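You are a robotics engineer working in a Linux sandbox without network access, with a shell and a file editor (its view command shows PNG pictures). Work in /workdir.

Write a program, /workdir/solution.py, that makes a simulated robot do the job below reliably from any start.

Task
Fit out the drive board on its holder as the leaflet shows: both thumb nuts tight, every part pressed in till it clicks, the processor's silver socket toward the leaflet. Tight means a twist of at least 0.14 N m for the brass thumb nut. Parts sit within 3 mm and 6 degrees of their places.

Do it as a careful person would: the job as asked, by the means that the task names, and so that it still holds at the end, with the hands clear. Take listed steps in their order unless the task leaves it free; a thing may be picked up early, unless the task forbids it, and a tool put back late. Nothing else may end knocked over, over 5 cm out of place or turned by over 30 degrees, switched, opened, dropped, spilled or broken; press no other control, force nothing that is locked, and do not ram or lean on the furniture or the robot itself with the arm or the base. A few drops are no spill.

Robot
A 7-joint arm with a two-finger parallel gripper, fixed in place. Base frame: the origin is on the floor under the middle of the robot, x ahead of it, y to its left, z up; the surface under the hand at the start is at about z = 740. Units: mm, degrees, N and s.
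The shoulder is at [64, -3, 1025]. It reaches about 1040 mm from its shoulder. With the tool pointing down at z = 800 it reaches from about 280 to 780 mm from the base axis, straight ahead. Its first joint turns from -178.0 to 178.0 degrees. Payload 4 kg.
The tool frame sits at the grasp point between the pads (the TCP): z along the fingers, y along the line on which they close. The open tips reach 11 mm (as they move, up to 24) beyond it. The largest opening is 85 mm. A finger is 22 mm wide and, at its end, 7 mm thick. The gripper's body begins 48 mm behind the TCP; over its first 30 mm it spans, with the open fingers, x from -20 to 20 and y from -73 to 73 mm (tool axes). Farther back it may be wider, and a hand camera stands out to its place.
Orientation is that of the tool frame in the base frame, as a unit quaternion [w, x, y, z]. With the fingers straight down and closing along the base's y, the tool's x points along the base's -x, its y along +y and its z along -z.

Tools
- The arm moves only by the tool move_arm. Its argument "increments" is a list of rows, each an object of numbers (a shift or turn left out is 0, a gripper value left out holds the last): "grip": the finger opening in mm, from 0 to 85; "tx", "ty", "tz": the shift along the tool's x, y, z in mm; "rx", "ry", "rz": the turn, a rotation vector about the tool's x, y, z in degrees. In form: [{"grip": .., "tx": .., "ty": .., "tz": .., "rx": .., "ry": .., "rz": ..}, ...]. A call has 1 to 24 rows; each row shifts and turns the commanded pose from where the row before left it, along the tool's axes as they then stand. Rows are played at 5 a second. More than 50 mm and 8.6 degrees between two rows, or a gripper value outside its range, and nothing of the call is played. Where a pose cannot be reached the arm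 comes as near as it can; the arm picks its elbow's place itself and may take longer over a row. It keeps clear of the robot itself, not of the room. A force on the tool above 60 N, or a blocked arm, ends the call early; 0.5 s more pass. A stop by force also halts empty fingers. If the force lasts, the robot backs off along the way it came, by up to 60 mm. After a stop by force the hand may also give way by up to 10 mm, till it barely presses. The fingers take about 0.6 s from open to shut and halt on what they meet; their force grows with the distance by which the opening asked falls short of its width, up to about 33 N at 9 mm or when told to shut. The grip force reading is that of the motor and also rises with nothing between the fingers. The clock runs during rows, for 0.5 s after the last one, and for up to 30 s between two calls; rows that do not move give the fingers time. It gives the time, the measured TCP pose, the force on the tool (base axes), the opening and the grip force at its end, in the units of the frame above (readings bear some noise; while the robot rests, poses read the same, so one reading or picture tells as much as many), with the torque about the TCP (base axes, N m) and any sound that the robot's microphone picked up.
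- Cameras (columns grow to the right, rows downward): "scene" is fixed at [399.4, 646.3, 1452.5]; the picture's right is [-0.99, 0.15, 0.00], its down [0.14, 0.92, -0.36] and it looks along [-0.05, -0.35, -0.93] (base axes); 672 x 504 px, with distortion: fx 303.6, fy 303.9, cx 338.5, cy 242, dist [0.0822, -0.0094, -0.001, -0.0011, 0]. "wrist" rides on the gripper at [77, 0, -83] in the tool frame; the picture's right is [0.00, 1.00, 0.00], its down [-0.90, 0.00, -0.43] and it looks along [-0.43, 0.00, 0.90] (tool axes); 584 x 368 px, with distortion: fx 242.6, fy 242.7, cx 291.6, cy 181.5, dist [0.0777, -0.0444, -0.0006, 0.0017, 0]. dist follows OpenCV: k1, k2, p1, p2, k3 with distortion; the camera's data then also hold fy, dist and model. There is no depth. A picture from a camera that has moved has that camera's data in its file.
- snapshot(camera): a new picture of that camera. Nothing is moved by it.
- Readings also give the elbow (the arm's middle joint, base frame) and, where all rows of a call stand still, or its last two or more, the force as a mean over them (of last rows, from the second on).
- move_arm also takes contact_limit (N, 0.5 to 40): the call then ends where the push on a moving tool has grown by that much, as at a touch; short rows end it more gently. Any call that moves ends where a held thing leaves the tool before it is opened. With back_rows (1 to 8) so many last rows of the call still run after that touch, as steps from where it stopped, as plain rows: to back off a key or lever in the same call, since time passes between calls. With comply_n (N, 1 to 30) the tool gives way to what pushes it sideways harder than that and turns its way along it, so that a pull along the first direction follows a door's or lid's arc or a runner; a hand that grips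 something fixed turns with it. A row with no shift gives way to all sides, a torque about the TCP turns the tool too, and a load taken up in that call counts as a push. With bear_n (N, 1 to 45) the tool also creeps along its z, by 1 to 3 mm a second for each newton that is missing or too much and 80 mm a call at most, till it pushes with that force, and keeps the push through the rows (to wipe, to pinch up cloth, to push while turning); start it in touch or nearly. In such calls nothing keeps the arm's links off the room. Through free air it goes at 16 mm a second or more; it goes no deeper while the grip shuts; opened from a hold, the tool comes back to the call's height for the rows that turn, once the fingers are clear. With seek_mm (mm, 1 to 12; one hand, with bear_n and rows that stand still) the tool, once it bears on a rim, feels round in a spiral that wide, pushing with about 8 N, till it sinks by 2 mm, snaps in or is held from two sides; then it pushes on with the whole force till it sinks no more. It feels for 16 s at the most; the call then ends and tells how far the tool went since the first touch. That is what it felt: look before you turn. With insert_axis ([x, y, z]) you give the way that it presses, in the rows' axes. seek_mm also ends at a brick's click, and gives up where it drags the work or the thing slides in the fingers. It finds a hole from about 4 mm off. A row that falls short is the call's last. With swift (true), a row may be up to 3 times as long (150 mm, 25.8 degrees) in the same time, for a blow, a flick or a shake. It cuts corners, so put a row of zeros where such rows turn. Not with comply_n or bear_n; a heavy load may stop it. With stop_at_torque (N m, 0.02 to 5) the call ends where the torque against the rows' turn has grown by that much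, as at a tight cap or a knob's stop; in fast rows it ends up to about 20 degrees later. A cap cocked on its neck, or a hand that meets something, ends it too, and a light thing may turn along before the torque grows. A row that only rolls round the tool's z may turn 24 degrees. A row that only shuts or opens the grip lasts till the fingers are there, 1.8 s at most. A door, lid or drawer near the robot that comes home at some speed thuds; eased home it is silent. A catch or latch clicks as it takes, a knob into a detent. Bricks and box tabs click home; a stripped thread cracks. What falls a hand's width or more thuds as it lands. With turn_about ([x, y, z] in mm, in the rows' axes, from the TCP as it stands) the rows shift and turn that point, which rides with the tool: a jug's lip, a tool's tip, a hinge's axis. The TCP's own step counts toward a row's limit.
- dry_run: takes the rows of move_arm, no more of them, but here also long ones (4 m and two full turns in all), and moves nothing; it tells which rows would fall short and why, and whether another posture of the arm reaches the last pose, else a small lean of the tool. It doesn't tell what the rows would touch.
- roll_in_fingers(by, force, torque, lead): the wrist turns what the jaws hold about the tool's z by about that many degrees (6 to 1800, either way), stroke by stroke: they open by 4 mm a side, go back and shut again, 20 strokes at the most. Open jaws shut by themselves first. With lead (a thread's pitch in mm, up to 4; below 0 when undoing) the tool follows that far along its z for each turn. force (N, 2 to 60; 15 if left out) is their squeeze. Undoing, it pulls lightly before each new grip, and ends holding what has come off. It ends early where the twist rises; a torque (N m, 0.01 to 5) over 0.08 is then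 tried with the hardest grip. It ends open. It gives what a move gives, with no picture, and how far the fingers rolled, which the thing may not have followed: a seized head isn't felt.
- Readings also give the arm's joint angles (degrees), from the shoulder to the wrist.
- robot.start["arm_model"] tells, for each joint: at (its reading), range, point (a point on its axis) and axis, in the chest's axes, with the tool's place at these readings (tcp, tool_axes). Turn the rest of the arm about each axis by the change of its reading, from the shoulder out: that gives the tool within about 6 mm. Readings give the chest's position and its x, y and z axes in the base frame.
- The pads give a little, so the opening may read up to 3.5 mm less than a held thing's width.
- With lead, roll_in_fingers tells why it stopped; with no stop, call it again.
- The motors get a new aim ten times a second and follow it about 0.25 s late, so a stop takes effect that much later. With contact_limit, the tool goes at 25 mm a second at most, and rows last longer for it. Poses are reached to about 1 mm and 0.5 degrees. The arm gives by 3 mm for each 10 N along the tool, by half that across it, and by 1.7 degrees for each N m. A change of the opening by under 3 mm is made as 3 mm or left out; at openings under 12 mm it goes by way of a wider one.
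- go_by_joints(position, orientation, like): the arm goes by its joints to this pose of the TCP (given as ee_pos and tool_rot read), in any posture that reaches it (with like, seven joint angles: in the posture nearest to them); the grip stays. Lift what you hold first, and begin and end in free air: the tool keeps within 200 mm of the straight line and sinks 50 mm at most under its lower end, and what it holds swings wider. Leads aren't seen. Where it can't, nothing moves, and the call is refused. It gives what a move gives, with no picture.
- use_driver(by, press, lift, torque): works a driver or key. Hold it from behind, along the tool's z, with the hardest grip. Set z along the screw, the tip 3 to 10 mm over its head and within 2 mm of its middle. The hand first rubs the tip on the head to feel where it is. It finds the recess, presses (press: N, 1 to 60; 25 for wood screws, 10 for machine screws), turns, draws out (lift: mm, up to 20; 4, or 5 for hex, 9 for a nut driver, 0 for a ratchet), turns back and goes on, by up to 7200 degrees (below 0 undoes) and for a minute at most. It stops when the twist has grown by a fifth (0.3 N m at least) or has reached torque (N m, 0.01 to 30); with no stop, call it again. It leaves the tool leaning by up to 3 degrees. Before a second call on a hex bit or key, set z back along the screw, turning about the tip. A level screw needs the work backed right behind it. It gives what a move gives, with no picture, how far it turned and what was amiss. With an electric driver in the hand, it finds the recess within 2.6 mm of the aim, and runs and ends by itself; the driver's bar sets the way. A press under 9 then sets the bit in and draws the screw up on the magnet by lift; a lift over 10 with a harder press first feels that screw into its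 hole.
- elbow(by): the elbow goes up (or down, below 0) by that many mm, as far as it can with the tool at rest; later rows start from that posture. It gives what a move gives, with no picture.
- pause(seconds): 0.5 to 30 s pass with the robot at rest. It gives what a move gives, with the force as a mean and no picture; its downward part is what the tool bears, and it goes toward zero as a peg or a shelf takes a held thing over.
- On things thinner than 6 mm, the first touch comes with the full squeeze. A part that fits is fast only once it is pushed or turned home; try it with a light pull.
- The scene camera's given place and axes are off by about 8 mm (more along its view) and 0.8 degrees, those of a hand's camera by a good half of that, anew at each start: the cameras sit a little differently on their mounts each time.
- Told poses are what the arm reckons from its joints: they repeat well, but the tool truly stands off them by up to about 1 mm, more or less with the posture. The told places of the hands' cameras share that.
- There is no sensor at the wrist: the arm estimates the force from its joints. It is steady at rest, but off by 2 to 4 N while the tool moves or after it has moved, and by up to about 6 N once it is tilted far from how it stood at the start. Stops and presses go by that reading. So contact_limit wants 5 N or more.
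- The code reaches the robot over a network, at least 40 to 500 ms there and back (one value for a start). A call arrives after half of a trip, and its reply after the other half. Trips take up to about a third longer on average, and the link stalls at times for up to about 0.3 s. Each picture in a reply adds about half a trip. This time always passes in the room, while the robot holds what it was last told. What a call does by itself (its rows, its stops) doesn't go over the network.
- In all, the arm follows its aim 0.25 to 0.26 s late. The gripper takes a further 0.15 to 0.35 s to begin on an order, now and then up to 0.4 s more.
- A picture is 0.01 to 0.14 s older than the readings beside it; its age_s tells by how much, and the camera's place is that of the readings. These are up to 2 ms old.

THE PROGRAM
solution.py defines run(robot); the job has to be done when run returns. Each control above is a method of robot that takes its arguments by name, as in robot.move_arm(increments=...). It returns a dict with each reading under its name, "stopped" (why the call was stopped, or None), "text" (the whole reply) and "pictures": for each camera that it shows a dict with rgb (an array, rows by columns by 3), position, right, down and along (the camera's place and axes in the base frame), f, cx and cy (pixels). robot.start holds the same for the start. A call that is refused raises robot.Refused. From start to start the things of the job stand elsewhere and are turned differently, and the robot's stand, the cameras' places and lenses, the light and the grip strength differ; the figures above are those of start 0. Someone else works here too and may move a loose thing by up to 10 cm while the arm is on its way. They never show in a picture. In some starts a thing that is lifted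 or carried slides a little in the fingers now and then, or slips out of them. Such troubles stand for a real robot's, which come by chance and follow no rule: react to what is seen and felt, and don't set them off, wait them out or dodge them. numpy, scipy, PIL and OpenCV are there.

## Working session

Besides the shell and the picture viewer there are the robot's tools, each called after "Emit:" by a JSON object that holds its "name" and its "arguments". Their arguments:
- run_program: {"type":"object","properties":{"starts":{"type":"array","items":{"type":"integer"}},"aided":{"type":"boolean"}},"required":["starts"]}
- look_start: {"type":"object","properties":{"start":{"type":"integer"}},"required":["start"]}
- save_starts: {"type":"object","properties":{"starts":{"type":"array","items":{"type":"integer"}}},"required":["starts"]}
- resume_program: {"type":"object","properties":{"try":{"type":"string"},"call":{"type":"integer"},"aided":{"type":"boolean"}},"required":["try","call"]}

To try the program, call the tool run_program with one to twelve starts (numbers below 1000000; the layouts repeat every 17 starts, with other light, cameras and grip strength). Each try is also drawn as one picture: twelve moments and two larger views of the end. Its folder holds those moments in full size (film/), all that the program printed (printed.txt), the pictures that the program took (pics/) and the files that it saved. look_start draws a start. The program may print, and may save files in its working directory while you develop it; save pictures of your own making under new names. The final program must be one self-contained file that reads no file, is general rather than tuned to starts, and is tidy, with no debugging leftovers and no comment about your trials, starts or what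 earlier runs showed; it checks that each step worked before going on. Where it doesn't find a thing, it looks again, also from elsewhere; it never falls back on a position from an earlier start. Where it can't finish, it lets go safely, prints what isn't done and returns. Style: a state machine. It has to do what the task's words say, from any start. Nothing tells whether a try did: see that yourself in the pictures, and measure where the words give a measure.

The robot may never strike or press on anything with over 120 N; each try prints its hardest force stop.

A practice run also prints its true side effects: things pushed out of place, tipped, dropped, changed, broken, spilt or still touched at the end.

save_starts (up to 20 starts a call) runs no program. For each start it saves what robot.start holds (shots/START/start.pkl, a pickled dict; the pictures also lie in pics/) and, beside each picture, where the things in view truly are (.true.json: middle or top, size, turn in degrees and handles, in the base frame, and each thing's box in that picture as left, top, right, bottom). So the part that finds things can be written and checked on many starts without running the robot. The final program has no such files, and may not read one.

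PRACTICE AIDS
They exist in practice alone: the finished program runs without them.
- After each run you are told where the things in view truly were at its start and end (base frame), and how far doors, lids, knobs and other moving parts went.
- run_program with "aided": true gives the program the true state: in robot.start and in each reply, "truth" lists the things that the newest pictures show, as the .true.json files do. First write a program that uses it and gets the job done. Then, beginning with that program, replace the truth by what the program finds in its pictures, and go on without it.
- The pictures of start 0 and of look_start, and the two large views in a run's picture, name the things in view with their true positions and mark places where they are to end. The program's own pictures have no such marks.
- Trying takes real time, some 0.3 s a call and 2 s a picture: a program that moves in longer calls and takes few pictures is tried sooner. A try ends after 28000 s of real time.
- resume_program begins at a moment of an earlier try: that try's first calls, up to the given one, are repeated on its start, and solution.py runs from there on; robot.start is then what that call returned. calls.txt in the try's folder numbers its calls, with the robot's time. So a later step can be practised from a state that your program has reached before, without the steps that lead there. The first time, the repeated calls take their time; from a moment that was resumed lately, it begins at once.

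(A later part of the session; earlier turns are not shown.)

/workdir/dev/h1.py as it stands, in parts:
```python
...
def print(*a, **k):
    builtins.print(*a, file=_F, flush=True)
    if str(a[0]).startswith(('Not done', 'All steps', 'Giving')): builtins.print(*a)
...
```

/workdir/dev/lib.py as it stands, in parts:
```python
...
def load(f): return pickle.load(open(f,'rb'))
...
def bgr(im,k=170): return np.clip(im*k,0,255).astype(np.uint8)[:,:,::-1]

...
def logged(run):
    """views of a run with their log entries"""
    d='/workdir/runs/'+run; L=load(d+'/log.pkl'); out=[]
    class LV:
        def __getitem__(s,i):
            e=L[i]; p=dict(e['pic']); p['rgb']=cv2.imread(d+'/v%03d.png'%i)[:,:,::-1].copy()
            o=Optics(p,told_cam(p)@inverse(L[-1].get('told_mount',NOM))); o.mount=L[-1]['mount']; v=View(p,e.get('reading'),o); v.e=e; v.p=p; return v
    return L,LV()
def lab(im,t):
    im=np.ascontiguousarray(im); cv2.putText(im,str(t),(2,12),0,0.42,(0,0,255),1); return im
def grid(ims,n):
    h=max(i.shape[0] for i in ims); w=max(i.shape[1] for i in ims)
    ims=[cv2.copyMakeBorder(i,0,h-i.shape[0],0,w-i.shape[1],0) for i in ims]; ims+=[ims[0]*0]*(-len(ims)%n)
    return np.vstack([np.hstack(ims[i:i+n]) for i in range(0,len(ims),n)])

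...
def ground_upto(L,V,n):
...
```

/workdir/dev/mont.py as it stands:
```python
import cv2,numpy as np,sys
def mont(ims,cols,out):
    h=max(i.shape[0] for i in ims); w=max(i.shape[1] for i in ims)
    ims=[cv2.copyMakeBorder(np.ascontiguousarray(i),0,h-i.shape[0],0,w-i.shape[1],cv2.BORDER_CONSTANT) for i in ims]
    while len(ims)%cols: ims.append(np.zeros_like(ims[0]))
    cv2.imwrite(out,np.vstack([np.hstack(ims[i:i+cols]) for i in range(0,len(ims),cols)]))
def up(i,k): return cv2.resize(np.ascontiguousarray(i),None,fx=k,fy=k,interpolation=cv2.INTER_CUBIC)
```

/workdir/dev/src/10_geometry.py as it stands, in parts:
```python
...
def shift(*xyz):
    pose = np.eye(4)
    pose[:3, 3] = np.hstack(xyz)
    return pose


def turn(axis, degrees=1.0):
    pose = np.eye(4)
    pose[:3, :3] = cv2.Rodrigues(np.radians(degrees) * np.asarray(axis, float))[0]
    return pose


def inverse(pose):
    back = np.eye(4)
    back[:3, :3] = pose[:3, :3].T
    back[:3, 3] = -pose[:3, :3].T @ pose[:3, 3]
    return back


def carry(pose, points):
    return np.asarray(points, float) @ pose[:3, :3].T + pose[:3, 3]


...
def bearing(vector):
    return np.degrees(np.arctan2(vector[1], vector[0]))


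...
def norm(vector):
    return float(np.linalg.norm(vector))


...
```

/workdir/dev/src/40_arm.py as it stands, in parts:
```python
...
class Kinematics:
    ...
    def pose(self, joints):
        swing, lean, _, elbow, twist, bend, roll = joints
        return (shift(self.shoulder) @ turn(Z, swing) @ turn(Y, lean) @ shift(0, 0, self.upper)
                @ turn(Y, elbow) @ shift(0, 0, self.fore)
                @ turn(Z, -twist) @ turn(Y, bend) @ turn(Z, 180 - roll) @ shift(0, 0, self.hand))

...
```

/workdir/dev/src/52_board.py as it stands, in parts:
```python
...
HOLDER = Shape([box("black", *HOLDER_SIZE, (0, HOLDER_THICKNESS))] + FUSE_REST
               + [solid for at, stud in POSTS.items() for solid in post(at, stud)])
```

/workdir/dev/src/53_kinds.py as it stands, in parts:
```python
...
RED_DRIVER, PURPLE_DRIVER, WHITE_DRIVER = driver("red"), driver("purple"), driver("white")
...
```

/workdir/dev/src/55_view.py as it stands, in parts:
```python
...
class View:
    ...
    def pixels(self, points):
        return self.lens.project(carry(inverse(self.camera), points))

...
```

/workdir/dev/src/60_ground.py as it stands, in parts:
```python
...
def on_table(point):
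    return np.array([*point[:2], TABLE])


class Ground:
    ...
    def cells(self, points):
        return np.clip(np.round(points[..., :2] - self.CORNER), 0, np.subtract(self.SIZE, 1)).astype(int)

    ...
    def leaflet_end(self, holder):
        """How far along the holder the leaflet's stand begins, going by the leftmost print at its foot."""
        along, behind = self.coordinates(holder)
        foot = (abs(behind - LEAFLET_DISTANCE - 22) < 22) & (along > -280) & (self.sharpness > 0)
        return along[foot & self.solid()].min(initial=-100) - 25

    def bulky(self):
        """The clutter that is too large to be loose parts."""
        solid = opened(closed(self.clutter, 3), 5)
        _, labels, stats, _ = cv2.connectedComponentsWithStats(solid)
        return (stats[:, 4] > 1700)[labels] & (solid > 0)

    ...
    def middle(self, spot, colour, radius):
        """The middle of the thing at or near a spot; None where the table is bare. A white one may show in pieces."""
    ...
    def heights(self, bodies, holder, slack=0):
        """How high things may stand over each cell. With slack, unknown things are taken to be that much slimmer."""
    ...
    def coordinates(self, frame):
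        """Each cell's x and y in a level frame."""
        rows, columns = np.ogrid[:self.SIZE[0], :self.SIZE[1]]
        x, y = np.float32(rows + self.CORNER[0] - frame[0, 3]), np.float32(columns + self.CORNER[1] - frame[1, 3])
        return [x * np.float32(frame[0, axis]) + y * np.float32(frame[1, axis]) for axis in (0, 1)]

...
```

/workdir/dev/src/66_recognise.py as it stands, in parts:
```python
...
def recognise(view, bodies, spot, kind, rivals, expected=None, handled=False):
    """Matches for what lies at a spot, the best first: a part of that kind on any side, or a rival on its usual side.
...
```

```bash
cd /workdir/dev; cat src/70_room.py; sed -n 1,90p src/55_view.py; grep -n "class Patch" -A62 src/30_fit.py
```

```text
# ---------------------------------------------------------------------------
# Where the hand can go
# ---------------------------------------------------------------------------

TIGHT, LOOSE, WIDE = 1, 4, 14
SPREAD = 9.0


def spread_for(width):
    """The opening with which the fingers go round a part."""
    return width + SPREAD


def backed(tool, distance):
    """The tool drawn back upward in the plane of its pads."""
    return shift(distance * unit(Z - tool[2, 1] * tool[:3, 1])) @ tool


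class Room:
    """The heights of everything on the table, widened by several margins, and the tool poses of failed grasps."""

    def __init__(self, kinematics, ground, heights, failures):
        self.kinematics, self.ground, self.failures = kinematics, ground, failures
        self.maps = {margin: cv2.dilate(heights, np.ones((2 * margin + 1,) * 2)) for margin in (TIGHT, LOOSE, WIDE)}
        self.maps[WIDE] = np.maximum(self.maps[WIDE], TABLE + PART_HEIGHT)

    def gap(self, pose, points, margin):
        """The least height of these points of the hand over what stands below them."""
        points = carry(pose, points)
        return float((points[:, 2] - self.maps[margin][tuple(self.ground.cells(points).T)]).min())

    def strain(self, tool, width):
        """How awkward it is to take or leave a part with the tool in this pose; infinite where it can't be done."""
        if abs(tool[2, 1]) > 0.45 or not -64 < lean_of(tool) < 46:
            return np.inf
        leeway = min(self.kinematics.leeway(raised(tool, lift)) for lift in (0, max(10, TABLE + 90 - tool[2, 3])))
        points = hand_points(width, spread_for(width))
        if leeway < 0 or self.gap(tool, points, TIGHT) < 0:
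            return np.inf
        failed = sum(norm(difference(tool, other)) < 20 for other in self.failures)
        return np.clip(-0.4 * self.gap(tool, points, LOOSE), 0, 5) + max(0, 20 - leeway) / 5 + 15 * failed

    def admits(self, tool, width):
        """Whether the open fingers can come down to this pose, and close there."""
        way = [self.gap(backed(tool, back), hand_points(width, spread_for(width)), TIGHT) for back in (0, 6, 12, 24)]
        return min(*way, self.gap(tool, hand_points(width, width + 3), TIGHT)) >= 0

    def clears(self, pose, opening):
        return self.kinematics.leeway(pose) > 0 and self.gap(pose, hand_points(opening, opening), WIDE) > 4

    def lookout(self, spot, distance, opening, mount, like=None, swing=0, rise=0.3):
        """A pose from which the camera has a spot in the free part of its picture.

        It is turned like the given pose if that can be, and otherwise looks as nearly from above as may be."""
        outward = bearing(spot - self.kinematics.shoulder) + swing
        options = [(70 * scale + abs(slant) + abs(turned) / 20, scale,
                    downward(np.zeros(3), outward + turned, slant - 9), rise) for scale in (1, 1.15, 1.35, 1.7)
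                   for slant in (0, -11, 11, -21, -31) for turned in range(-135, 136, 45)]
        if like is not None:
            options += [(scale - rise, scale, placed(like, np.zeros(3)), rise)
                        for scale in (1, 1.1, 1.25, 1.45) for rise in (0.25, 0.15, 0.08)]
        for _, scale, facing, rise in sorted(options, key=lambda option: option[0]):
            pose = shift(spot - carry(facing @ mount, unit([0, -rise, 1]) * distance * scale)) @ facing
            if self.clears(pose, opening):
                return pose
        raise OutOfReach("there is no room to look at a place")

    def route(self, start, end, points):
        """Poses from start to end: straight up, across by the joints over everything, and straight down."""
        sweep = self.kinematics.sweep(start, end)
        shares = np.linspace(0, 1, len(sweep))
        sweep = [raised(pose, start[2, 3] + share * (end[2, 3] - start[2, 3]) - pose[2, 3])
                 for pose, share in zip(sweep, shares)]
        best = np.inf, None
        for inward in (0, 50, 110):
            path = [self.kinematics.drawn_in(pose, inward * np.sin(np.pi * share))
                    for pose, share in zip(sweep, shares)]
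            checked = [a @ nudge(difference(a, b) * part / 4) for a, b in zip(path, path[1:]) for part in range(4)]
            lifts = [(pose[2, 3], 10 - self.gap(pose, points, WIDE)) for pose in checked + [end]]
            level = max([height + lift for height, lift in lifts if lift > 0], default=TABLE)
            if level < best[0] - 25:
                best = level, [self.kinematics.drawn_in(raised(pose, max(0, level - pose[2, 3]))) for pose in path]
            if level < TABLE + 130:
                break
        path = best[1]
        return path[:1] * (2 if path[0][2, 3] > start[2, 3] + 2 else 0) + path[1:] + path[-1:] + [end]

    def free_spots(self, start, end, size):
        """Bare places of that radius within easy reach, those most on the way from start to end first."""
        bare = cv2.distanceTransform((self.maps[TIGHT][::4, ::4] <= TABLE).astype(np.uint8), cv2.DIST_L2, 3) * 4
        spots = [(self.ground.spot(4 * row, 4 * column), bare[row, column])
                 for row, column in np.argwhere(bare[::5, ::5] > size) * 5]
        spots = [(apart(spot, start) + apart(spot, end) / 2 - 4 * min(free - size, 27), spot) for spot, free in spots
                 if 400 < apart(spot, self.kinematics.shoulder) < 680 + size]
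        picked = []
        for _, spot in sorted(spots, key=lambda entry: entry[0]):
            if all(apart(spot, other) > 45 for other in picked):
                picked.append(spot)
                yield spot


# ---------------------------------------------------------------------------
# Planning a part's next move
# ---------------------------------------------------------------------------

# A part is taken in one pose and left in another: in its seat, or on the table where it is easier to take again.
Move = namedtuple("Move", "cost grasp part goal to_seat")


def cheapest(options):
    return min(options, key=lambda option: option[0], default=(np.inf, None))


def pinches(shape, across, along, rests, cost, lifts=(0, 5)):
    """Grasps that close and point along these axes of a part, and stay over the plane z = 0 in each of its rests.

    The less of the part's faces lies between the pads, the more a grasp costs."""
    extent = shape.corners @ across
    touched = shape.corners[(extent > extent.max() - 0.3) | (extent < extent.min() + 0.3)]
    faces = lattice(*zip(touched.min(0), touched.max(0)), 2)
    tool = shift(faces.mean(0) + across * ((extent.min() + extent.max()) / 2 - faces.mean(0) @ across))
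    tool[:3, :3] = np.c_[np.cross(across, along), across, along]
    x, _, z = carry(inverse(tool), faces).T
    floors = [min(1.8, np.ptp(shape.corners @ rest[2, :3]) / 9) for rest in rests]
    for offset, lift in itertools.product(np.arange(-9, 9.1, 1.5), lifts):
        corners = carry(tool, [(offset - PAD, 0, 0), (offset + PAD, 0, 0)])
        depth = min(10, *[(carry(rest, corners)[:, 2].min() - floor - lift) / -(rest[2, :3] @ along)
                          for rest, floor in zip(rests, floors)])
        overlap = np.mean((abs(x - offset) < PAD) & (z < depth))
        if overlap > 0.12:
            yield Grasp(tool @ shift(offset, 0, depth - tip_reach(np.ptp(extent))), round(np.ptp(extent), 1),
                        cost + 14 * (1 - np.sqrt(overlap)) + abs(offset) / 8 + lift / 5)


def level_axes(pose):
    """The part's axes that lie about level, made quite level, each with the cost of closing the fingers along it."""
    up = pose[2, :3]
    return [(side * unit(axis - up * (axis @ up)), cost) for axis, cost in ((X, 0), (Y, 0), (Z, 8)) for side in (1, -1)
            if abs(axis @ up) < 0.3]


def shifting_grasps(kind, pose):
    """(grasp, rest) pairs that carry a part as it lies. One that is hemmed in may have to be taken askew."""
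    up, rest = pose[2, :3], kind.resting(pose)
    if kind is BOARDS:
        return [(grasp, rest) for grasp in kind.grasps]
    axes = level_axes(pose)
    axes += [(carry(turn(up, angle), axes[0][0]), 14 + abs(wrap(4 * angle)) / 30)
             for angle in range(0, 360, 15) if angle % 90]
    return [(grasp, rest) for (across, cost), lean in itertools.product(axes, range(-50, 41, 10))
            for grasp in pinches(kind.shape, across, carry(turn(across, -lean), -up), [rest], cost + abs(lean) / 4)]


def showing_grasps(kind, pose):
    """Those of the shifting grasps that show the part's pins to the camera."""
    return [(grasp, rest) for grasp, rest in shifting_grasps(kind, pose) if shows_pins(grasp)]


def shows_pins(grasp):
    return abs(lean_of(grasp.tool) - 30) < 5


def tipping_grasps(kind, pose):
    """(grasp, rest) pairs that tip a part about the closing axis onto a side from which it is nearer to being fitted.

    Where the table leaves the fingers no room for that, the part is let go a little over it."""
    up = pose[2, :3]
    rests = {tuple(np.round((rest @ twin)[2, :3], 2) + 0): kind.resting(rest @ twin)
             for rest in kind.rests + kind.topples for twin in kind.twins if kind.slant(rest) < kind.slant(pose) - 30}
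    for rest, (across, cost) in itertools.product(rests.values(), level_axes(pose)):
        angle = np.degrees(np.arctan2(np.cross(up, rest[2, :3]) @ across, up @ rest[2, :3]))
        if abs(rest[2, :3] @ across) < 0.05 and abs(angle) < 108:
            camera_low = min(44, abs(angle) / 2)
            along = carry(turn(across, -camera_low if angle < 0 else angle - camera_low), -up)
            ways = [(grasp, raised(rest, drop)) for drop in (0, 6)
                    for grasp in pinches(kind.shape, across, along, [kind.resting(pose), raised(rest, drop)],
                                         cost + kind.slant(rest) / 5 + 3 * drop)]
            yield from sorted(ways, key=lambda way: way[0].cost)[:1]


def stray_grasps(kind, pose):
    """Grasps of a part that lies at any slant among other things. The fingers may close more level than its axis."""
    up, rest = pose[2, :3], kind.resting(pose)
    axes = [(Z, 8), (-Z, 8)]
    axes += [(toward(angle), 14 * (angle % 90 > 0 and not kind.is_round)) for angle in range(0, 360, 15)]
    for axis, cost in axes:
        slope = 90 - angle_between(axis, up)
        for tilt in {0, 5 * round(np.clip(slope, -25, 25) / 5)} if abs(slope) < 45 else ():
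            across = carry(turn(unit(np.cross(axis, up)), tilt - slope), axis)
            for lean in (0, -15, 15, -30, 30, -45):
                along = carry(turn(across, -lean), unit(across * (across @ up) - up))
                yield from pinches(kind.shape, across, along, [rest],
                                   cost + abs(slope - tilt) / 2 + abs(tilt) / 8 + abs(lean) / 6, (0, 3, 6, 9, 12))


class Planner:
    """Finds the move that brings a part nearest to its seat."""

    def __init__(self, room, kind, seat, board):
        self.room, self.kind, self.seat, self.fits = room, kind, seat, []
        for grasp in kind.grasps:
            cost, goal = cheapest((self.strain(raised(seat @ twin, 3.5), grasp)
                                   + (seat @ twin @ grasp.tool)[:3, 0] @ (seat - board)[:3, 3] / 25, seat @ twin)
                                  for twin in kind.twins)
            if cost < np.inf:
                self.fits.append((grasp._replace(cost=grasp.cost + cost), goal))

    def strain(self, pose, grasp):
        return self.room.strain(pose @ grasp.tool, grasp.width)

    def taking(self, pose, grasp, any_turn=False):
        """The cost of a grasp, and the one of the part's equivalent poses that it is best taken in."""
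        turns = SPINS if any_turn else self.kind.twins
        twins = [pose @ twin for twin in turns if on_end(pose) or not self.kind.is_round] or [pose]
        return cheapest((grasp.cost + self.strain(twin, grasp) + max(0, -50 - lean_of(twin @ grasp.tool)), twin)
                        for twin in twins)

    def next_move(self, pose, turn_known=True):
        move = cheapest(Move(cost, grasp, part, goal, True) for grasp, goal in self.fits if turn_known
                        for cost, part in [self.taking(pose, grasp)])
        if move[0] == np.inf:
            ways = tipping_grasps if turn_known or self.kind.slant(pose) > 10 else showing_grasps
            picks = self.picks(pose, ways) or self.picks(pose, shifting_grasps)
            move = cheapest(move for pick in picks for move in self.by_the_table(*pick, self.following(pick[3])))
        return move if move[0] < np.inf else None

    def retrieval(self, pose):
        """The move that takes a stray part off the board and leaves it on the table."""
        grasps = (grasp for grasp in sorted(stray_grasps(self.kind, pose), key=lambda grasp: grasp.cost)
                  if self.strain(pose, grasp) < np.inf and self.room.admits(pose @ grasp.tool, grasp.width))
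        picks = [(grasp.cost + self.strain(pose, grasp), grasp) for grasp in itertools.islice(grasps, 40)]
        moves = (move for cost, grasp in sorted(picks, key=lambda pick: pick[0])
                 for move in self.by_the_table(cost, grasp, pose, raised(self.kind.resting(pose), 1), None))
        return next(moves, None)

    def picks(self, pose, ways):
        """The few best of these ways to take the part."""
        picks = {}
        for grasp, rest in sorted(ways(self.kind, pose), key=lambda way: way[0].cost):
            key = tuple(np.round(grasp.tool[:3, :3].ravel(), 2) + 0)
            if key not in picks and len(picks) < 5:
                cost, part = self.taking(pose, grasp, self.kind.is_round)
                if cost < np.inf:
                    picks[key] = cost, grasp, part, rest
        return list(picks.values())

    def following(self, rest):
        """The best grasps for the move after the one that leaves the part on that side."""
        grasps = [grasp for grasp, _ in (self.fits if self.kind.slant(rest) < 10 else tipping_grasps(self.kind, rest))]
        return sorted(grasps, key=lambda grasp: grasp.cost)[:6 if self.kind.is_round else 20]

    def by_the_table(self, cost, grasp, part, rest, following):
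        """Moves that leave the part on a bare spot, in a pose that allows one of the following grasps, if given."""
        moves, joints = [], self.room.kinematics.joints

        def burden(goal):
            strain = self.strain(goal, grasp)
            if strain == np.inf:
                return strain
            onward = 0 if following is None else cheapest(self.taking(goal, then) for then in following)[0]
            return strain + norm(joints(goal @ grasp.tool) - joints(part @ grasp.tool)) / 40 + onward

        for spot in self.room.free_spots(part[:3, 3], self.seat[:3, 3], 112 if self.kind is BOARDS else 28):
            goals = [shift(spot) @ turn(Z, yaw) @ rest for yaw in range(0, 360, 12)]
            total, goal = cheapest((burden(goal), goal) for goal in goals)
            if total < np.inf:
                moves.append(Move(cost + total + len(moves) / 2, grasp, part, goal, False))
            if len(moves) == 4:
                break
        return moves


# ---------------------------------------------------------------------------
# The wrist camera
# ---------------------------------------------------------------------------

def camera_pose(picture):
    pose, axes = shift(picture["position"]), np.array([picture["right"], picture["down"], picture["along"]], float)
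    pose[:3, :3] = Rotation.from_matrix(axes.T).as_matrix()
    return pose


class Optics:
    """What is known of the wrist camera: its lens, its blur, and its place on the hand, as told and as it truly is."""

    def __init__(self, picture, reading):
        self.lens, self.blur = Lens(picture), 0.7
        self.mount = self.told_mount = inverse(reading) @ camera_pose(picture)

    def gauge(self, views):
        """Fits the told place to views from all round. The tool's readings are noisy and have a level bias."""
        rows = np.vstack([np.c_[view.reading[:3, :3], np.eye(3, 2)] for view in views])
        gaps = np.concatenate([view.told[:3, 3] - view.reading[:3, 3] for view in views])
        mount = shift(np.linalg.lstsq(rows, gaps, rcond=None)[0][:3])
        turns = Rotation.from_matrix([view.reading[:3, :3].T @ view.told[:3, :3] for view in views])
        mount[:3, :3] = turns.mean().as_matrix()
        self.mount = self.told_mount = mount


class View:
    """A wrist picture, scaled so that the table is white, with the camera's told pose and the tool's reading."""

    def __init__(self, picture, reading, optics):
        self.told, self.reading, self.optics, self.lens = camera_pose(picture), reading, optics, optics.lens
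        image = picture["rgb"].astype(np.float32)
        samples = image[:FREE_ROWS:3, ::3].reshape(-1, 3)
        light = samples.mean(1)
        plain = (light > 0.6 * np.percentile(light, 95)) & (np.ptp(samples, axis=1) < 0.3 * light)
        self.image = image / np.median(samples[plain] if plain.any() else samples, axis=0)
        self.ratio, self.busy = self.against_table()

    @property
    def hand(self):
        return self.told @ inverse(self.optics.told_mount)

    @property
    def camera(self):
        return self.hand @ self.optics.mount

    def sight(self, bodies=()):
        return Sight(self.image, self.lens, inverse(self.camera), self.optics.blur, bodies)

    def pixels(self, points):
        return self.lens.project(carry(inverse(self.camera), points))

    def shows(self, point, margin=0):
        column, row = self.pixels(point)
        return margin < column < self.lens.width - margin and margin < row < FREE_ROWS - margin

    def points(self, pixels, height):
        """Where the rays through these pixels meet the level plane at that height."""
        rays, origin = self.lens.rays(pixels) @ self.camera[:3, :3].T, self.camera[:3, 3]
        return origin + rays * (height - origin[2]) / np.minimum(rays[:, 2:], -0.05)

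    def silhouette(self, bodies):
        """The pixels that these bodies cover."""
        mask = np.zeros(self.image.shape[:2], np.uint8)
        for shape, pose in bodies:
            for corners in np.split(carry(inverse(self.camera) @ pose, shape.corners), shape.first[1:]):
                ends = np.linspace(corners, np.roll(corners, 1, axis=0), 6).reshape(-1, 3)
                if (ends[:, 2] > 20).any():
                    outline = self.lens.project(ends[ends[:, 2] > 20]).clip(-3e3, 3e3)
                    cv2.fillConvexPoly(mask, cv2.convexHull(np.round(outline).astype(np.int32)), 1)
        return mask > 0

    def against_table(self):
        """The picture over the bare table's local colour, and the pixels that show something else."""
        image = cv2.GaussianBlur(self.image, (0, 0), 0.7)
        small = cv2.resize(image, None, fx=0.25, fy=0.25, interpolation=cv2.INTER_AREA)
        bare = (colourfulness(small) < 0.08) & (abs(small.mean(2) - 0.95) < 0.25)
        table = cv2.resize(fill_in(small, bare, 4), image.shape[1::-1], interpolation=cv2.INTER_LINEAR)
        ratio = image / np.maximum(table, 0.3)
        light = ratio.mean(2)
        edges = cv2.morphologyEx(light, cv2.MORPH_GRADIENT, np.ones((3, 3))) > 0.16
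        edged = cv2.erode(cv2.dilate(edges.astype(np.uint8), np.ones((5, 5))), np.ones((7, 7))) > 0
        return ratio, edged | (colourfulness(ratio) > 0.16) | (light < 0.62) | (light > 1.17)


def colourfulness(image):
    return np.ptp(image, axis=-1) / (image.mean(-1) + 0.15)


37:class Patch:
38-    """The part of a sight round a shape, to be compared with drawings of that shape."""
39-
40-    def __init__(self, sight, shape, pose, margin, fine=4, focus=None):
41-        self.sight, self.shape = sight, shape
42-        points = shape.corners if focus is None else focus
43-        self.window = Window(sight.lens, sight.lens.project(carry(sight.eye @ pose, points)), margin, sight.blur, fine)
44-        self.usable = min(self.window.width, self.window.height) > margin + 3
45-        self.image = self.window.cut(sight.image)
46-        self.others = [(other, sight.eye @ where) for other, where in sight.bodies]
47-        names = shape.materials + [name for other, _ in sight.bodies for name in other.materials]
48-        self.hue = np.array([MATERIALS[name][0] for name in names])
49-        self.dimmest, self.dimmest_up, self.brightest, self.stray = np.array([MATERIALS[name][1:] for name in names]).T
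50-        self.upness = np.hstack([np.zeros(len(shape.materials))]
51-                                + [other.normals @ where[2, :3] for other, where in sight.bodies])
52-        self.background = None
53-
54-    def bodies(self, pose):
55-        return [(self.shape, self.sight.eye @ pose)] + self.others
56-
57-    def ordered(self, pose):
58-        return drawing_order(self.bodies(pose))
59-
60-    def compare(self, pose, gap=None):
61-        """Draws the shape in the colours that suit the picture best and returns the misfit.
62-
63-        With gap, the background is taken anew from the pixels that far from the shape."""
64-        self.order, n_paints = self.ordered(pose)
65-        shares = self.window.coverage(self.bodies(pose), self.order, n_paints)
66-        self.cover = shares[..., 1:1 + len(self.shape.materials)].sum(2)
67-        self.open = shares[..., 0] > 0.97
68-        if gap is not None:
69-            clear = ~grown(self.cover > 0.5, gap + self.sight.blur) & self.open
70-            self.background = fill_in(self.image, clear, 1.0 + 0.4 * gap)
71-        wanted = (self.image - shares[..., :1] * self.background).reshape(-1, 3)
72-        mix = shares[..., 1:].reshape(len(wanted), -1)
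73-        colours = np.linalg.solve(mix.T @ mix + 0.5 * np.eye(n_paints - 1), mix.T @ wanted + 0.4 * self.hue)
74-        self.upness[:len(self.shape.materials)] = self.shape.normals @ pose[2, :3]
75-        dimmest = self.dimmest + np.interp(self.upness, (0.2, 1), (0, 1)) * (self.dimmest_up - self.dimmest)
76-        shade = np.clip((colours * self.hue).sum(1) / (self.hue ** 2).sum(1), dimmest, self.brightest)
77-        stray = colours - shade[:, None] * self.hue
78-        allowed = np.minimum(1, self.stray / (np.linalg.norm(stray, axis=1) + 1e-6))
79-        self.colours = shade[:, None] * self.hue + allowed[:, None] * stray
80-        self.residual = wanted - mix @ self.colours
81-        self.errors = (self.residual ** 2).sum(1) / MISFIT ** 2
82-        return float(np.log1p(self.errors).sum())
83-
84-    def equations(self, neighbours):
85-        """Normal equations for a step from the last compared pose toward pairs of neighbouring poses."""
86-        def drawn(where):
87-            return self.window.painted(self.bodies(where), self.order, self.colours, self.background)
88-        slopes = np.stack([(drawn(ahead) - drawn(behind)).reshape(-1, 3) / 2 for ahead, behind in neighbours], -1)
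89-        weighted = (slopes / (1 + self.errors[:, None, None])).reshape(-1, len(neighbours)) / MISFIT ** 2
90-        return weighted.T @ slopes.reshape(-1, len(neighbours)), weighted.T @ self.residual.ravel()
91-
92-
93-def moved_about(pose, centre, six):
94-    return shift(centre) @ nudge(six) @ shift(-centre) @ pose
95-
96-
97-def refine(patches, pose, freedom, gaps, stiffness=0.0):
98-    """Gauss-Newton steps along the rows of freedom (shift and turn), one for each background gap.
99-
```

```bash
cd /workdir/dev; cat t48.py | head -40; cat > t51.py <<'E'
from lib import *
L,V=logged('062_start212')
n=91
g=ground_upto(L,V,n); H=L[n]['holder']; B=L[n]['board']
spot=g.middle(on_table(np.array([773.,-71,0])),'red',norm(RED_DRIVER.shape.high-RED_DRIVER.shape.low)/2); print(spot, carry(inverse(H),spot))
v=V[n]
M=recognise(v,[],spot,RED_DRIVER,[],None,True)
for m in M[:6]: print(round(m.flaw,2),m.pose[2,:3],carry(m.pose,m.kind.shape.middle),round(bearing(m.pose[:3,0])))
a,b=g.cells(np.array([640,-200.,0])),g.cells(np.array([900,200.,0]))
s=np.s_[a[0]:b[0],a[1]:b[1]]
h=g.heights([(HOLDER,H)],H)
ims=[bgr(g.colours[s],200),np.dstack([g.clutter[s]*120+g.bulky()[s]*120]*3).astype(np.uint8),np.dstack([np.clip((h[s]-740)*1.6,0,255)]*3).astype(np.uint8)]
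cv2.imwrite('/tmp/a.png',up(np.vstack([i[::-1,::-1] for i in ims]),2))
E
OMP_NUM_THREADS=1 python3 t51.py; python3 - <<'E'
import json,glob
for s in (100,101,102,103,104,105,110):
    T=json.load(open(glob.glob(f'/workdir/shots/{s}/pics/*scene*.true.json')[0]))
    T=T if isinstance(T,list) else T.get('things',T)
    print([ (t['name'],t['centre'],t['size']) for t in T if 'leaflet' in t['name'] or 'holder' in t['name']])
E
```

```text
from lib import *
K=kin(); g=Ground(); g.clutter[:]=False; rng=np.random.default_rng(0)
H=shift(720,195,740)@turn(Z,-90); B=raised(H,POST_TOP+BOARD_THICKNESS)
room=Room(K,g,g.heights([(HOLDER,H),(BOARD,B)],H),[])
for st in STEPS[1:]:
    k=st.kind
    if st.name.startswith(('second','purple','white')): continue
    out=[]
    for d in (190,220,250,880,920,950):
        o=''
        for n in range(4):
            spot=on_table(K.shoulder+d*toward(35 if d>400 else 0))
            pose=shift(spot)@turn(Z,rng.uniform(0,360))@k.rests[0]
            m=Planner(room,k,B@st.seat,H).next_move(pose,k is not BUZZERS)
            try: room.lookout(spot,CLOSE_UP,30,NOM)
            except OutOfReach: o+='L'
            o+='-' if m is None else 'F' if m.to_seat else 'p'
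        out.append(f'{d}:{o}')
    print(k.name,out,flush=True)
[773.48 -71.68 740.  ] [166.9  204.1    0.29]
1.04 [-0.97  0.   -0.22] [775.61 -71.31 747.38] -26
1.17 [-0.97  0.   -0.22] [774.39 -71.32 747.38] 88
1.18 [0. 0. 1.] [772.07 -70.5  751.15] -10
1.19 [-0.97  0.   -0.22] [773.22 -71.58 747.38] -93
1.2 [0. 0. 1.] [772.09 -70.55 751.15] 163
1.07 [-0.  0. -1.] [772.54 -70.55 751.15] 169
[]
[]
[]
[]
[]
[]
[]
```

View /tmp/a.png

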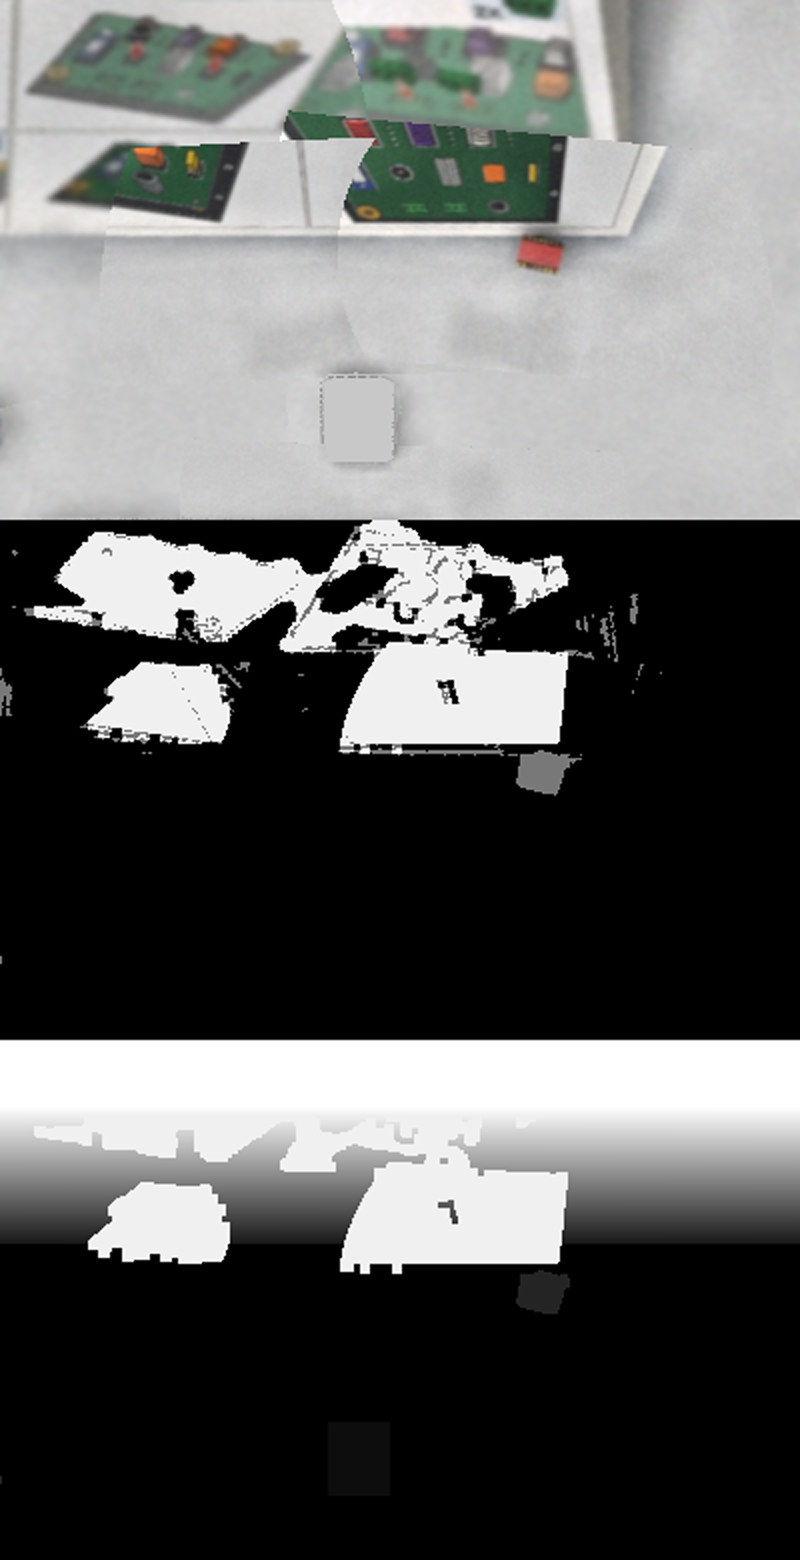

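```bash
cd /workdir/dev; ls -d ../runs/06[01]* ../runs/059* | xargs -n1 basename | tr '\n' ' '; cat > t52.py <<'E'
from lib import *
runs={}
for d in sorted(glob.glob('/workdir/runs/0[56]*')):
    if os.path.exists(d+'/log.pkl'): runs[int(d.split('start')[1])%17]=os.path.basename(d)
ims=[]; G={}
for lay,r in sorted(runs.items()):
    L,V=logged(r)
    n=next((i for i,e in enumerate(L) if e['name']=='find_board'),None)
    if n is None or L[n]['holder'] is None: print(lay,r,'skip'); continue
    g=ground_upto(L,V,n); H=L[n]['holder']; G[lay]=(g,H)
    along,behind=g.coordinates(H)
    rows=np.arange(170,260); cols=np.arange(-300,300)
    P=carry(H,np.dstack(np.broadcast_arrays(cols[None,:],rows[:,None],0.)))
    c=g.cells(P); im=g.colours[c[...,0],c[...,1]]
    li=im.mean(2); out=[]
    for a,b in ((-150,-50),(-50,50),(50,150)):
        p=np.median(li[:,(cols>=a)&(cols<b)],1); d=p[3:]-p[:-3]
        out.append((int(rows[d[:70].argmax()]+1),round(float(d[:70].max()),2)))
    print(lay,r,H[:2,3].round(),out,g.leaflet_end(H))
    ims.append(lab(bgr(im,200)[::-1].copy(),lay))
cv2.imwrite('/tmp/a.png',grid(ims,2))
E
OMP_NUM_THREADS=1 python3 t52.py
```

```text
059_start141 059_start54 059_start56 059_start66 059_start79 060_start141 060_start54 060_start79 061_start52 061_start54 061_start57 061_start75 0 062_start204 [570. 195.] [(233, 0.24), (240, 0.45), (209, 0.2)] -220.22723
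1 062_start205 [670. 194.] [(212, 0.31), (212, 0.34), (211, 0.31)] -228.0657
2 062_start206 [618. 196.] [(212, 0.24), (212, 0.25), (211, 0.29)] -264.70068
3 062_start207 [669.  96.] [(204, 0.31), (205, 0.28), (206, 0.28)] -271.4959
4 062_start208 [718. 146.] [(209, 0.34), (209, 0.3), (209, 0.29)] -184.4785
5 062_start209 [621. 246.] [(218, 0.12), (213, 0.2), (207, 0.23)] -267.96085
6 062_start210 [570.  96.] [(221, 0.21), (220, 0.24), (219, 0.2)] -144.2927
7 062_start211 [570.  95.] [(216, 0.27), (215, 0.23), (213, 0.23)] -248.36957
8 062_start212 [569.  95.] [(211, 0.22), (212, 0.21), (212, 0.28)] -231.79645
9 062_start213 [619. 196.] [(197, 0.25), (199, 0.22), (202, 0.26)] -173.79767
10 062_start214 [621. 145.] [(212, 0.23), (212, 0.3), (212, 0.26)] -230.83873
11 062_start215 [569. 245.] [(222, 0.24), (221, 0.25), (221, 0.27)] -304.14685
12 058_start80 [621. 195.] [(215, 0.23), (209, 0.24), (205, 0.28)] -214.94691
15 059_start66 [571. 395.] [(194, 0.33), (239, 0.49), (207, 0.2)] -201.59213
16 058_start169 [619. 144.] [(214, 0.19), (211, 0.24), (207, 0.22)] -233.53825
```

View /tmp/a.png

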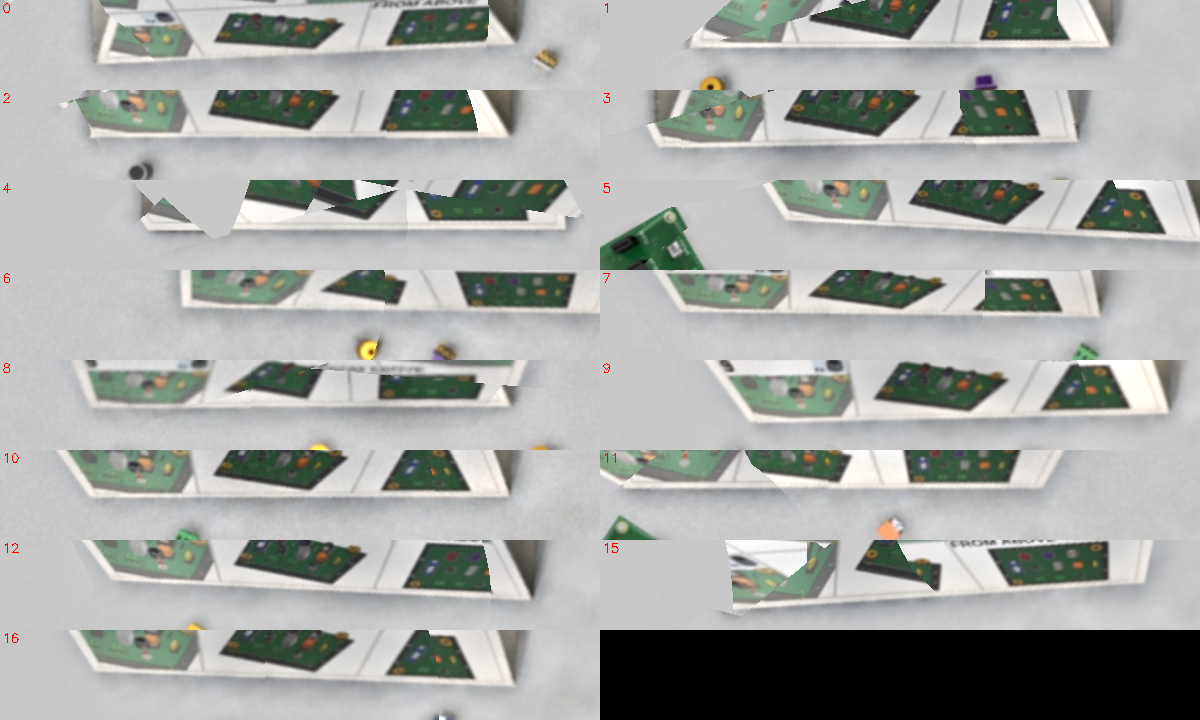

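```bash
cd /workdir/dev; sed -n 1,75p src/20_render.py; sed -n 1,36p src/30_fit.py; grep -n "LEAFLET\|leaflet" src/*.py | cut -c1-140; grep -n "HOLDER" src/5*.py | cut -c1-160
```

```text
# ---------------------------------------------------------------------------
# Pictures, and shapes drawn into them
# ---------------------------------------------------------------------------

class Lens:
    """Pinhole camera with OpenCV distortion."""

    def __init__(self, picture):
        self.focal = np.array([picture["f"], picture.get("fy", picture["f"])], float)
        self.centre = np.array([picture["cx"], picture["cy"]], float) - 0.5
        self.dist = np.array(picture.get("dist", np.zeros(5)), float)
        self.height, self.width = picture["rgb"].shape[:2]

    def project(self, points):
        """Pixels of points in the camera's frame; points out of sight land outside the picture."""
        flat = points[..., :2] / np.maximum(points[..., 2:], 1.0)
        x, y = flat[..., 0], flat[..., 1]
        k1, k2, p1, p2, k3 = self.dist
        r2 = np.minimum(x * x + y * y, 2.2)
        radial = 1 + r2 * (k1 + r2 * (k2 + r2 * k3))
        cross = 2 * np.clip(x * y, -2, 2)
        u = x * radial + p1 * cross + p2 * (r2 + 2 * np.minimum(x * x, 2.2))
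        v = y * radial + p2 * cross + p1 * (r2 + 2 * np.minimum(y * y, 2.2))
        return np.stack([u, v], -1) * self.focal + self.centre

    def rays(self, pixels):
        matrix = np.array([[self.focal[0], 0, self.centre[0]], [0, self.focal[1], self.centre[1]], [0, 0, 1]])
        flat = cv2.undistortPoints(np.asarray(pixels, float).reshape(-1, 1, 2), matrix, self.dist).reshape(-1, 2)
        return np.c_[flat, np.ones(len(flat))]


def box(material, x, y, z):
    """A solid between the given limits; one number stands for a width about zero."""
    (x0, x1), (y0, y1) = [(-a / 2, a / 2) if np.isscalar(a) else sorted(a) for a in (x, y)]
    return material, np.array([[x0, y0], [x1, y0], [x1, y1], [x0, y1]], float), z


def disc(material, diameter, z, at=(0, 0), sides=16, phase=0.0):
    angles = np.radians(phase) + np.arange(sides) * 2 * np.pi / sides
    return material, np.c_[np.cos(angles), np.sin(angles)] * diameter / 2 + at, z


def shifted(solids, x, y, z):
    return [(material, outline + (x, y), (low + z, high + z)) for material, outline, (low, high) in solids]


class Shape:
    """Upright convex prisms. Faces of one material that look the same way share a paint, unless they gleam."""

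    def __init__(self, solids):
        self.solids, self.faces, self.paints, self.first, self.materials = solids, [], [], [], []
        corners, planes, owners, normals, known = [], [], [], [], {}
        for index, (material, outline, (low, high)) in enumerate(solids):
            base, n = len(corners), len(outline)
            self.first.append(base)
            corners += [(x, y, z) for z in (low, high) for x, y in outline]
            faces = [(range(n), -Z, -low, "under"), (range(n, 2 * n), Z, high, "top")]
            for i in range(n):
                j = (i + 1) % n
                normal = unit([outline[j][1] - outline[i][1], outline[i][0] - outline[j][0], 0])
                sector = int(np.floor(bearing(normal) / 45 + 0.51)) % 8
                faces.append(((i, j, j + n, i + n), normal, normal[:2] @ outline[i], sector))
            for ring, normal, offset, side in faces if high - low > 0.1 else faces[:2]:
                key = (index if material == "gleam" else material, side)
                if key not in known:
                    known[key] = len(self.materials)
                    self.materials.append(material)
                    normals.append(normal)
                self.faces.append(base + np.array(ring))
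                self.paints.append(known[key])
                owners.append(index)
                planes.append([*normal, offset])
        self.corners, self.planes, self.owner, self.normals = map(np.array, (corners, planes, owners, normals))
        self.low, self.high = self.corners.min(0), self.corners.max(0)
        self.middle = (self.low + self.high) / 2
# ---------------------------------------------------------------------------
# Fitting a shape's pose to pictures
# ---------------------------------------------------------------------------

# For each material: its colour against the table's, the least shade of a flank and of a face that looks up,
# the greatest shade, and how far the hue may stray.
MATERIALS = {
    "brass": ((0.80, 0.56, 0.14), 0.1, 0.5, 2.2, 0.15),
    "gleam": ((0.95, 0.73, 0.27), 0.2, 0.55, 1.9, 0.4),
    "gold": ((0.80, 0.72, 0.52), 0.4, 0.7, 1.7, 0.15),
    "pin": ((0.90, 0.76, 0.43), 0.2, 0.55, 1.8, 0.15),
    "solder": ((1.2, 1.1, 1.15), 0.2, 0.6, 1.7, 0.25),
    "steel": ((1.0, 1.0, 1.0), 0.15, 0.4, 1.9, 0.06),
    "black": ((0.25, 0.25, 0.24), 0.1, 0.1, 1.7, 0.04),
    "rubber": ((0.25, 0.25, 0.25), 0.1, 0.1, 3.5, 0.05),
    "grey": ((0.74, 0.74, 0.75), 0.25, 0.75, 1.4, 0.04),
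    "stone": ((0.7, 0.7, 0.71), 0.25, 0.7, 1.3, 0.04),
    "white": ((1.0, 1.0, 0.97), 0.25, 0.65, 1.7, 0.05),
    "red": ((0.88, 0.25, 0.23), 0.2, 0.6, 1.4, 0.14),
    "purple": ((0.54, 0.30, 0.78), 0.2, 0.6, 1.4, 0.12),
    "blue": ((0.42, 0.50, 0.75), 0.3, 0.6, 1.4, 0.14),
    "orange": ((1.14, 0.63, 0.36), 0.3, 0.7, 1.4, 0.15),
    "yellow": ((1.2, 1.0, 0.38), 0.3, 0.7, 1.3, 0.17),
    "green": ((0.42, 0.80, 0.49), 0.25, 0.7, 1.4, 0.1),
    "board": ((0.12, 0.42, 0.2), 0.3, 0.3, 2.0, 0.2),
    "finger": ((0.3, 0.3, 0.31), 0.2, 0.2, 4.0, 0.05),
}
MATERIALS.update({colour + " groove": (MATERIALS[colour][0], 0.1, 0.15, 1.0, 0.1)
                  for colour in ("red", "purple", "white")})
MISFIT = 0.2
FREE_ROWS = 192

# A picture with the pose of some frame in the camera's frame, and the known bodies (in that frame) that it shows.
Sight = namedtuple("Sight", "image lens eye blur bodies")


src/10_geometry.py:1:"""Fits out the drive board on its holder as the leaflet shows.
src/10_geometry.py:3:The wrist camera surveys the table and is calibrated on the holder. Then each of the leaflet's steps goes through the
src/53_kinds.py:78:# The leaflet's steps, with each seat in the board's frame. The board's y points at the leaflet.
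src/60_ground.py:6:# From the holder's middle: how far behind it the leaflet's stand rises, and how far right the next workplace begins.
src/60_ground.py:7:LEAFLET_DISTANCE, NEIGHBOUR_DISTANCE = 228, 305
src/60_ground.py:71:    def leaflet_end(self, holder):
src/60_ground.py:72:        """How far along the holder the leaflet's stand begins, going by the leftmost print at its foot."""
src/60_ground.py:74:        foot = (abs(behind - LEAFLET_DISTANCE - 22) < 22) & (along > -280) & (self.sharpness > 0)
src/60_ground.py:89:        zone = (np.hypot(along, behind) < 520) & ((behind < LEAFLET_DISTANCE) | (along < self.leaflet_end(holder) + 40))
src/60_ground.py:93:        foreign = (along > NEIGHBOUR_DISTANCE) | (behind > LEAFLET_DISTANCE) | (from_robot < 280)
src/60_ground.py:133:            slope = np.clip(2.1 * (behind - LEAFLET_DISTANCE) + 15, 0, 290)
src/60_ground.py:134:            leaflet = slope * ((behind > LEAFLET_DISTANCE) & (along > self.leaflet_end(holder)))
src/60_ground.py:136:            known = np.maximum(known, TABLE + np.maximum(leaflet, neighbours))
src/52_board.py:32:HOLDER_SIZE, HOLDER_THICKNESS, POST_TOP = np.array([191.7, 135.7]), 5.0, 18.0
src/52_board.py:37:    return [disc("brass", 10.3, (HOLDER_THICKNESS, POST_TOP), at, 6, 30)] + (
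src/52_board.py:42:HOLDER = Shape([box("black", *HOLDER_SIZE, (0, HOLDER_THICKNESS))] + FUSE_REST
```

```bash
cd /workdir/dev; cat > t53.py <<'E'
from lib import *
def foot(g,H):
    light=g.colours.mean(2); best=[]
    along=np.arange(-150,151,2.)
    for yaw in np.arange(-8,8.1,0.5):
        d=np.arange(165,255)
        P=carry(H@turn(Z,yaw),np.dstack(np.broadcast_arrays(along[None,:],d[:,None]*1.,0.)))
        li=light[tuple(np.moveaxis(g.cells(P),-1,0))]
        s=(np.clip(li[4:]-li[:-4],-0.15,0.15)*(li[:-4]>0.6)).mean(1)
        best.append((s.max(),yaw,d[s.argmax()+2]))
    return max(best)
ims=[]
for r in ['062_start204','062_start205','062_start209','062_start212','062_start213','062_start215','059_start66']:
    L,V=logged(r)
    n=next(i for i,e in enumerate(L) if e['name']=='find_board')
    g=ground_upto(L,V,n); H=L[n]['holder']
    s,yaw,d=foot(g,H); F=H@turn(Z,yaw)@shift(0,d,0)
    vs=[V[i] for i in range(9)]
    res=[]
    for lean in range(10,46,2):
      for off in range(-4,14,2):
        a,u=np.meshgrid(np.arange(-170,170,2.),np.arange(0,200,2.))
        P=carry(F,np.dstack([a,off+u*np.sin(np.radians(lean)),u*np.cos(np.radians(lean))]))
        W=[]
        for v in vs:
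            px=v.pixels(P).astype(np.float32); ok=(px[...,0]>3)&(px[...,0]<580)&(px[...,1]>3)&(px[...,1]<195)&(carry(inverse(v.camera),P)[...,2]>50)&(np.abs(carry(inverse(v.camera),P)[...,:2]).max(-1)<1.4*carry(inverse(v.camera),P)[...,2])
            if ok.mean()>0.05: W.append((cv2.remap(v.image.mean(2),px,None,1),ok))
        c=[(np.corrcoef(A[0][m],B[0][m])[0,1],m.sum()) for i,A in enumerate(W) for B in W[:i] for m in [A[1]&B[1]] if m.sum()>500]
        if c: res.append((round(sum(x*w for x,w in c)/sum(w for _,w in c),3),lean,off))
    print(r,round(s,3),yaw,d,sorted(res)[-3:])
E
OMP_NUM_THREADS=1 python3 t53.py
```

```text
062_start204 0.15 2.5 204 [(np.float64(0.933), 32, -4), (np.float64(0.944), 28, 0), (np.float64(0.98), 30, -2)]
062_start205 0.15 0.5 212 [(np.float64(0.957), 30, -2), (np.float64(0.958), 28, -2), (np.float64(0.963), 30, -4)]
062_start209 0.139 -3.5 213 [(np.float64(0.856), 34, -4), (np.float64(0.914), 32, -4), (np.float64(0.916), 30, -2)]
062_start212 0.15 0.0 212 [(np.float64(0.935), 28, 0), (np.float64(0.954), 30, -4), (np.float64(0.958), 30, -2)]
062_start213 0.149 1.0 200 [(np.float64(0.905), 32, -4), (np.float64(0.918), 30, -4), (np.float64(0.934), 30, -2)]
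062_start215 0.147 0.5 221 [(np.float64(0.864), 30, -4), (np.float64(0.866), 28, 0), (np.float64(0.879), 30, -2)]
059_start66 0.15 4.0 200 [(np.float64(0.933), 28, 0), (np.float64(0.939), 30, -4), (np.float64(0.955), 30, -2)]
```

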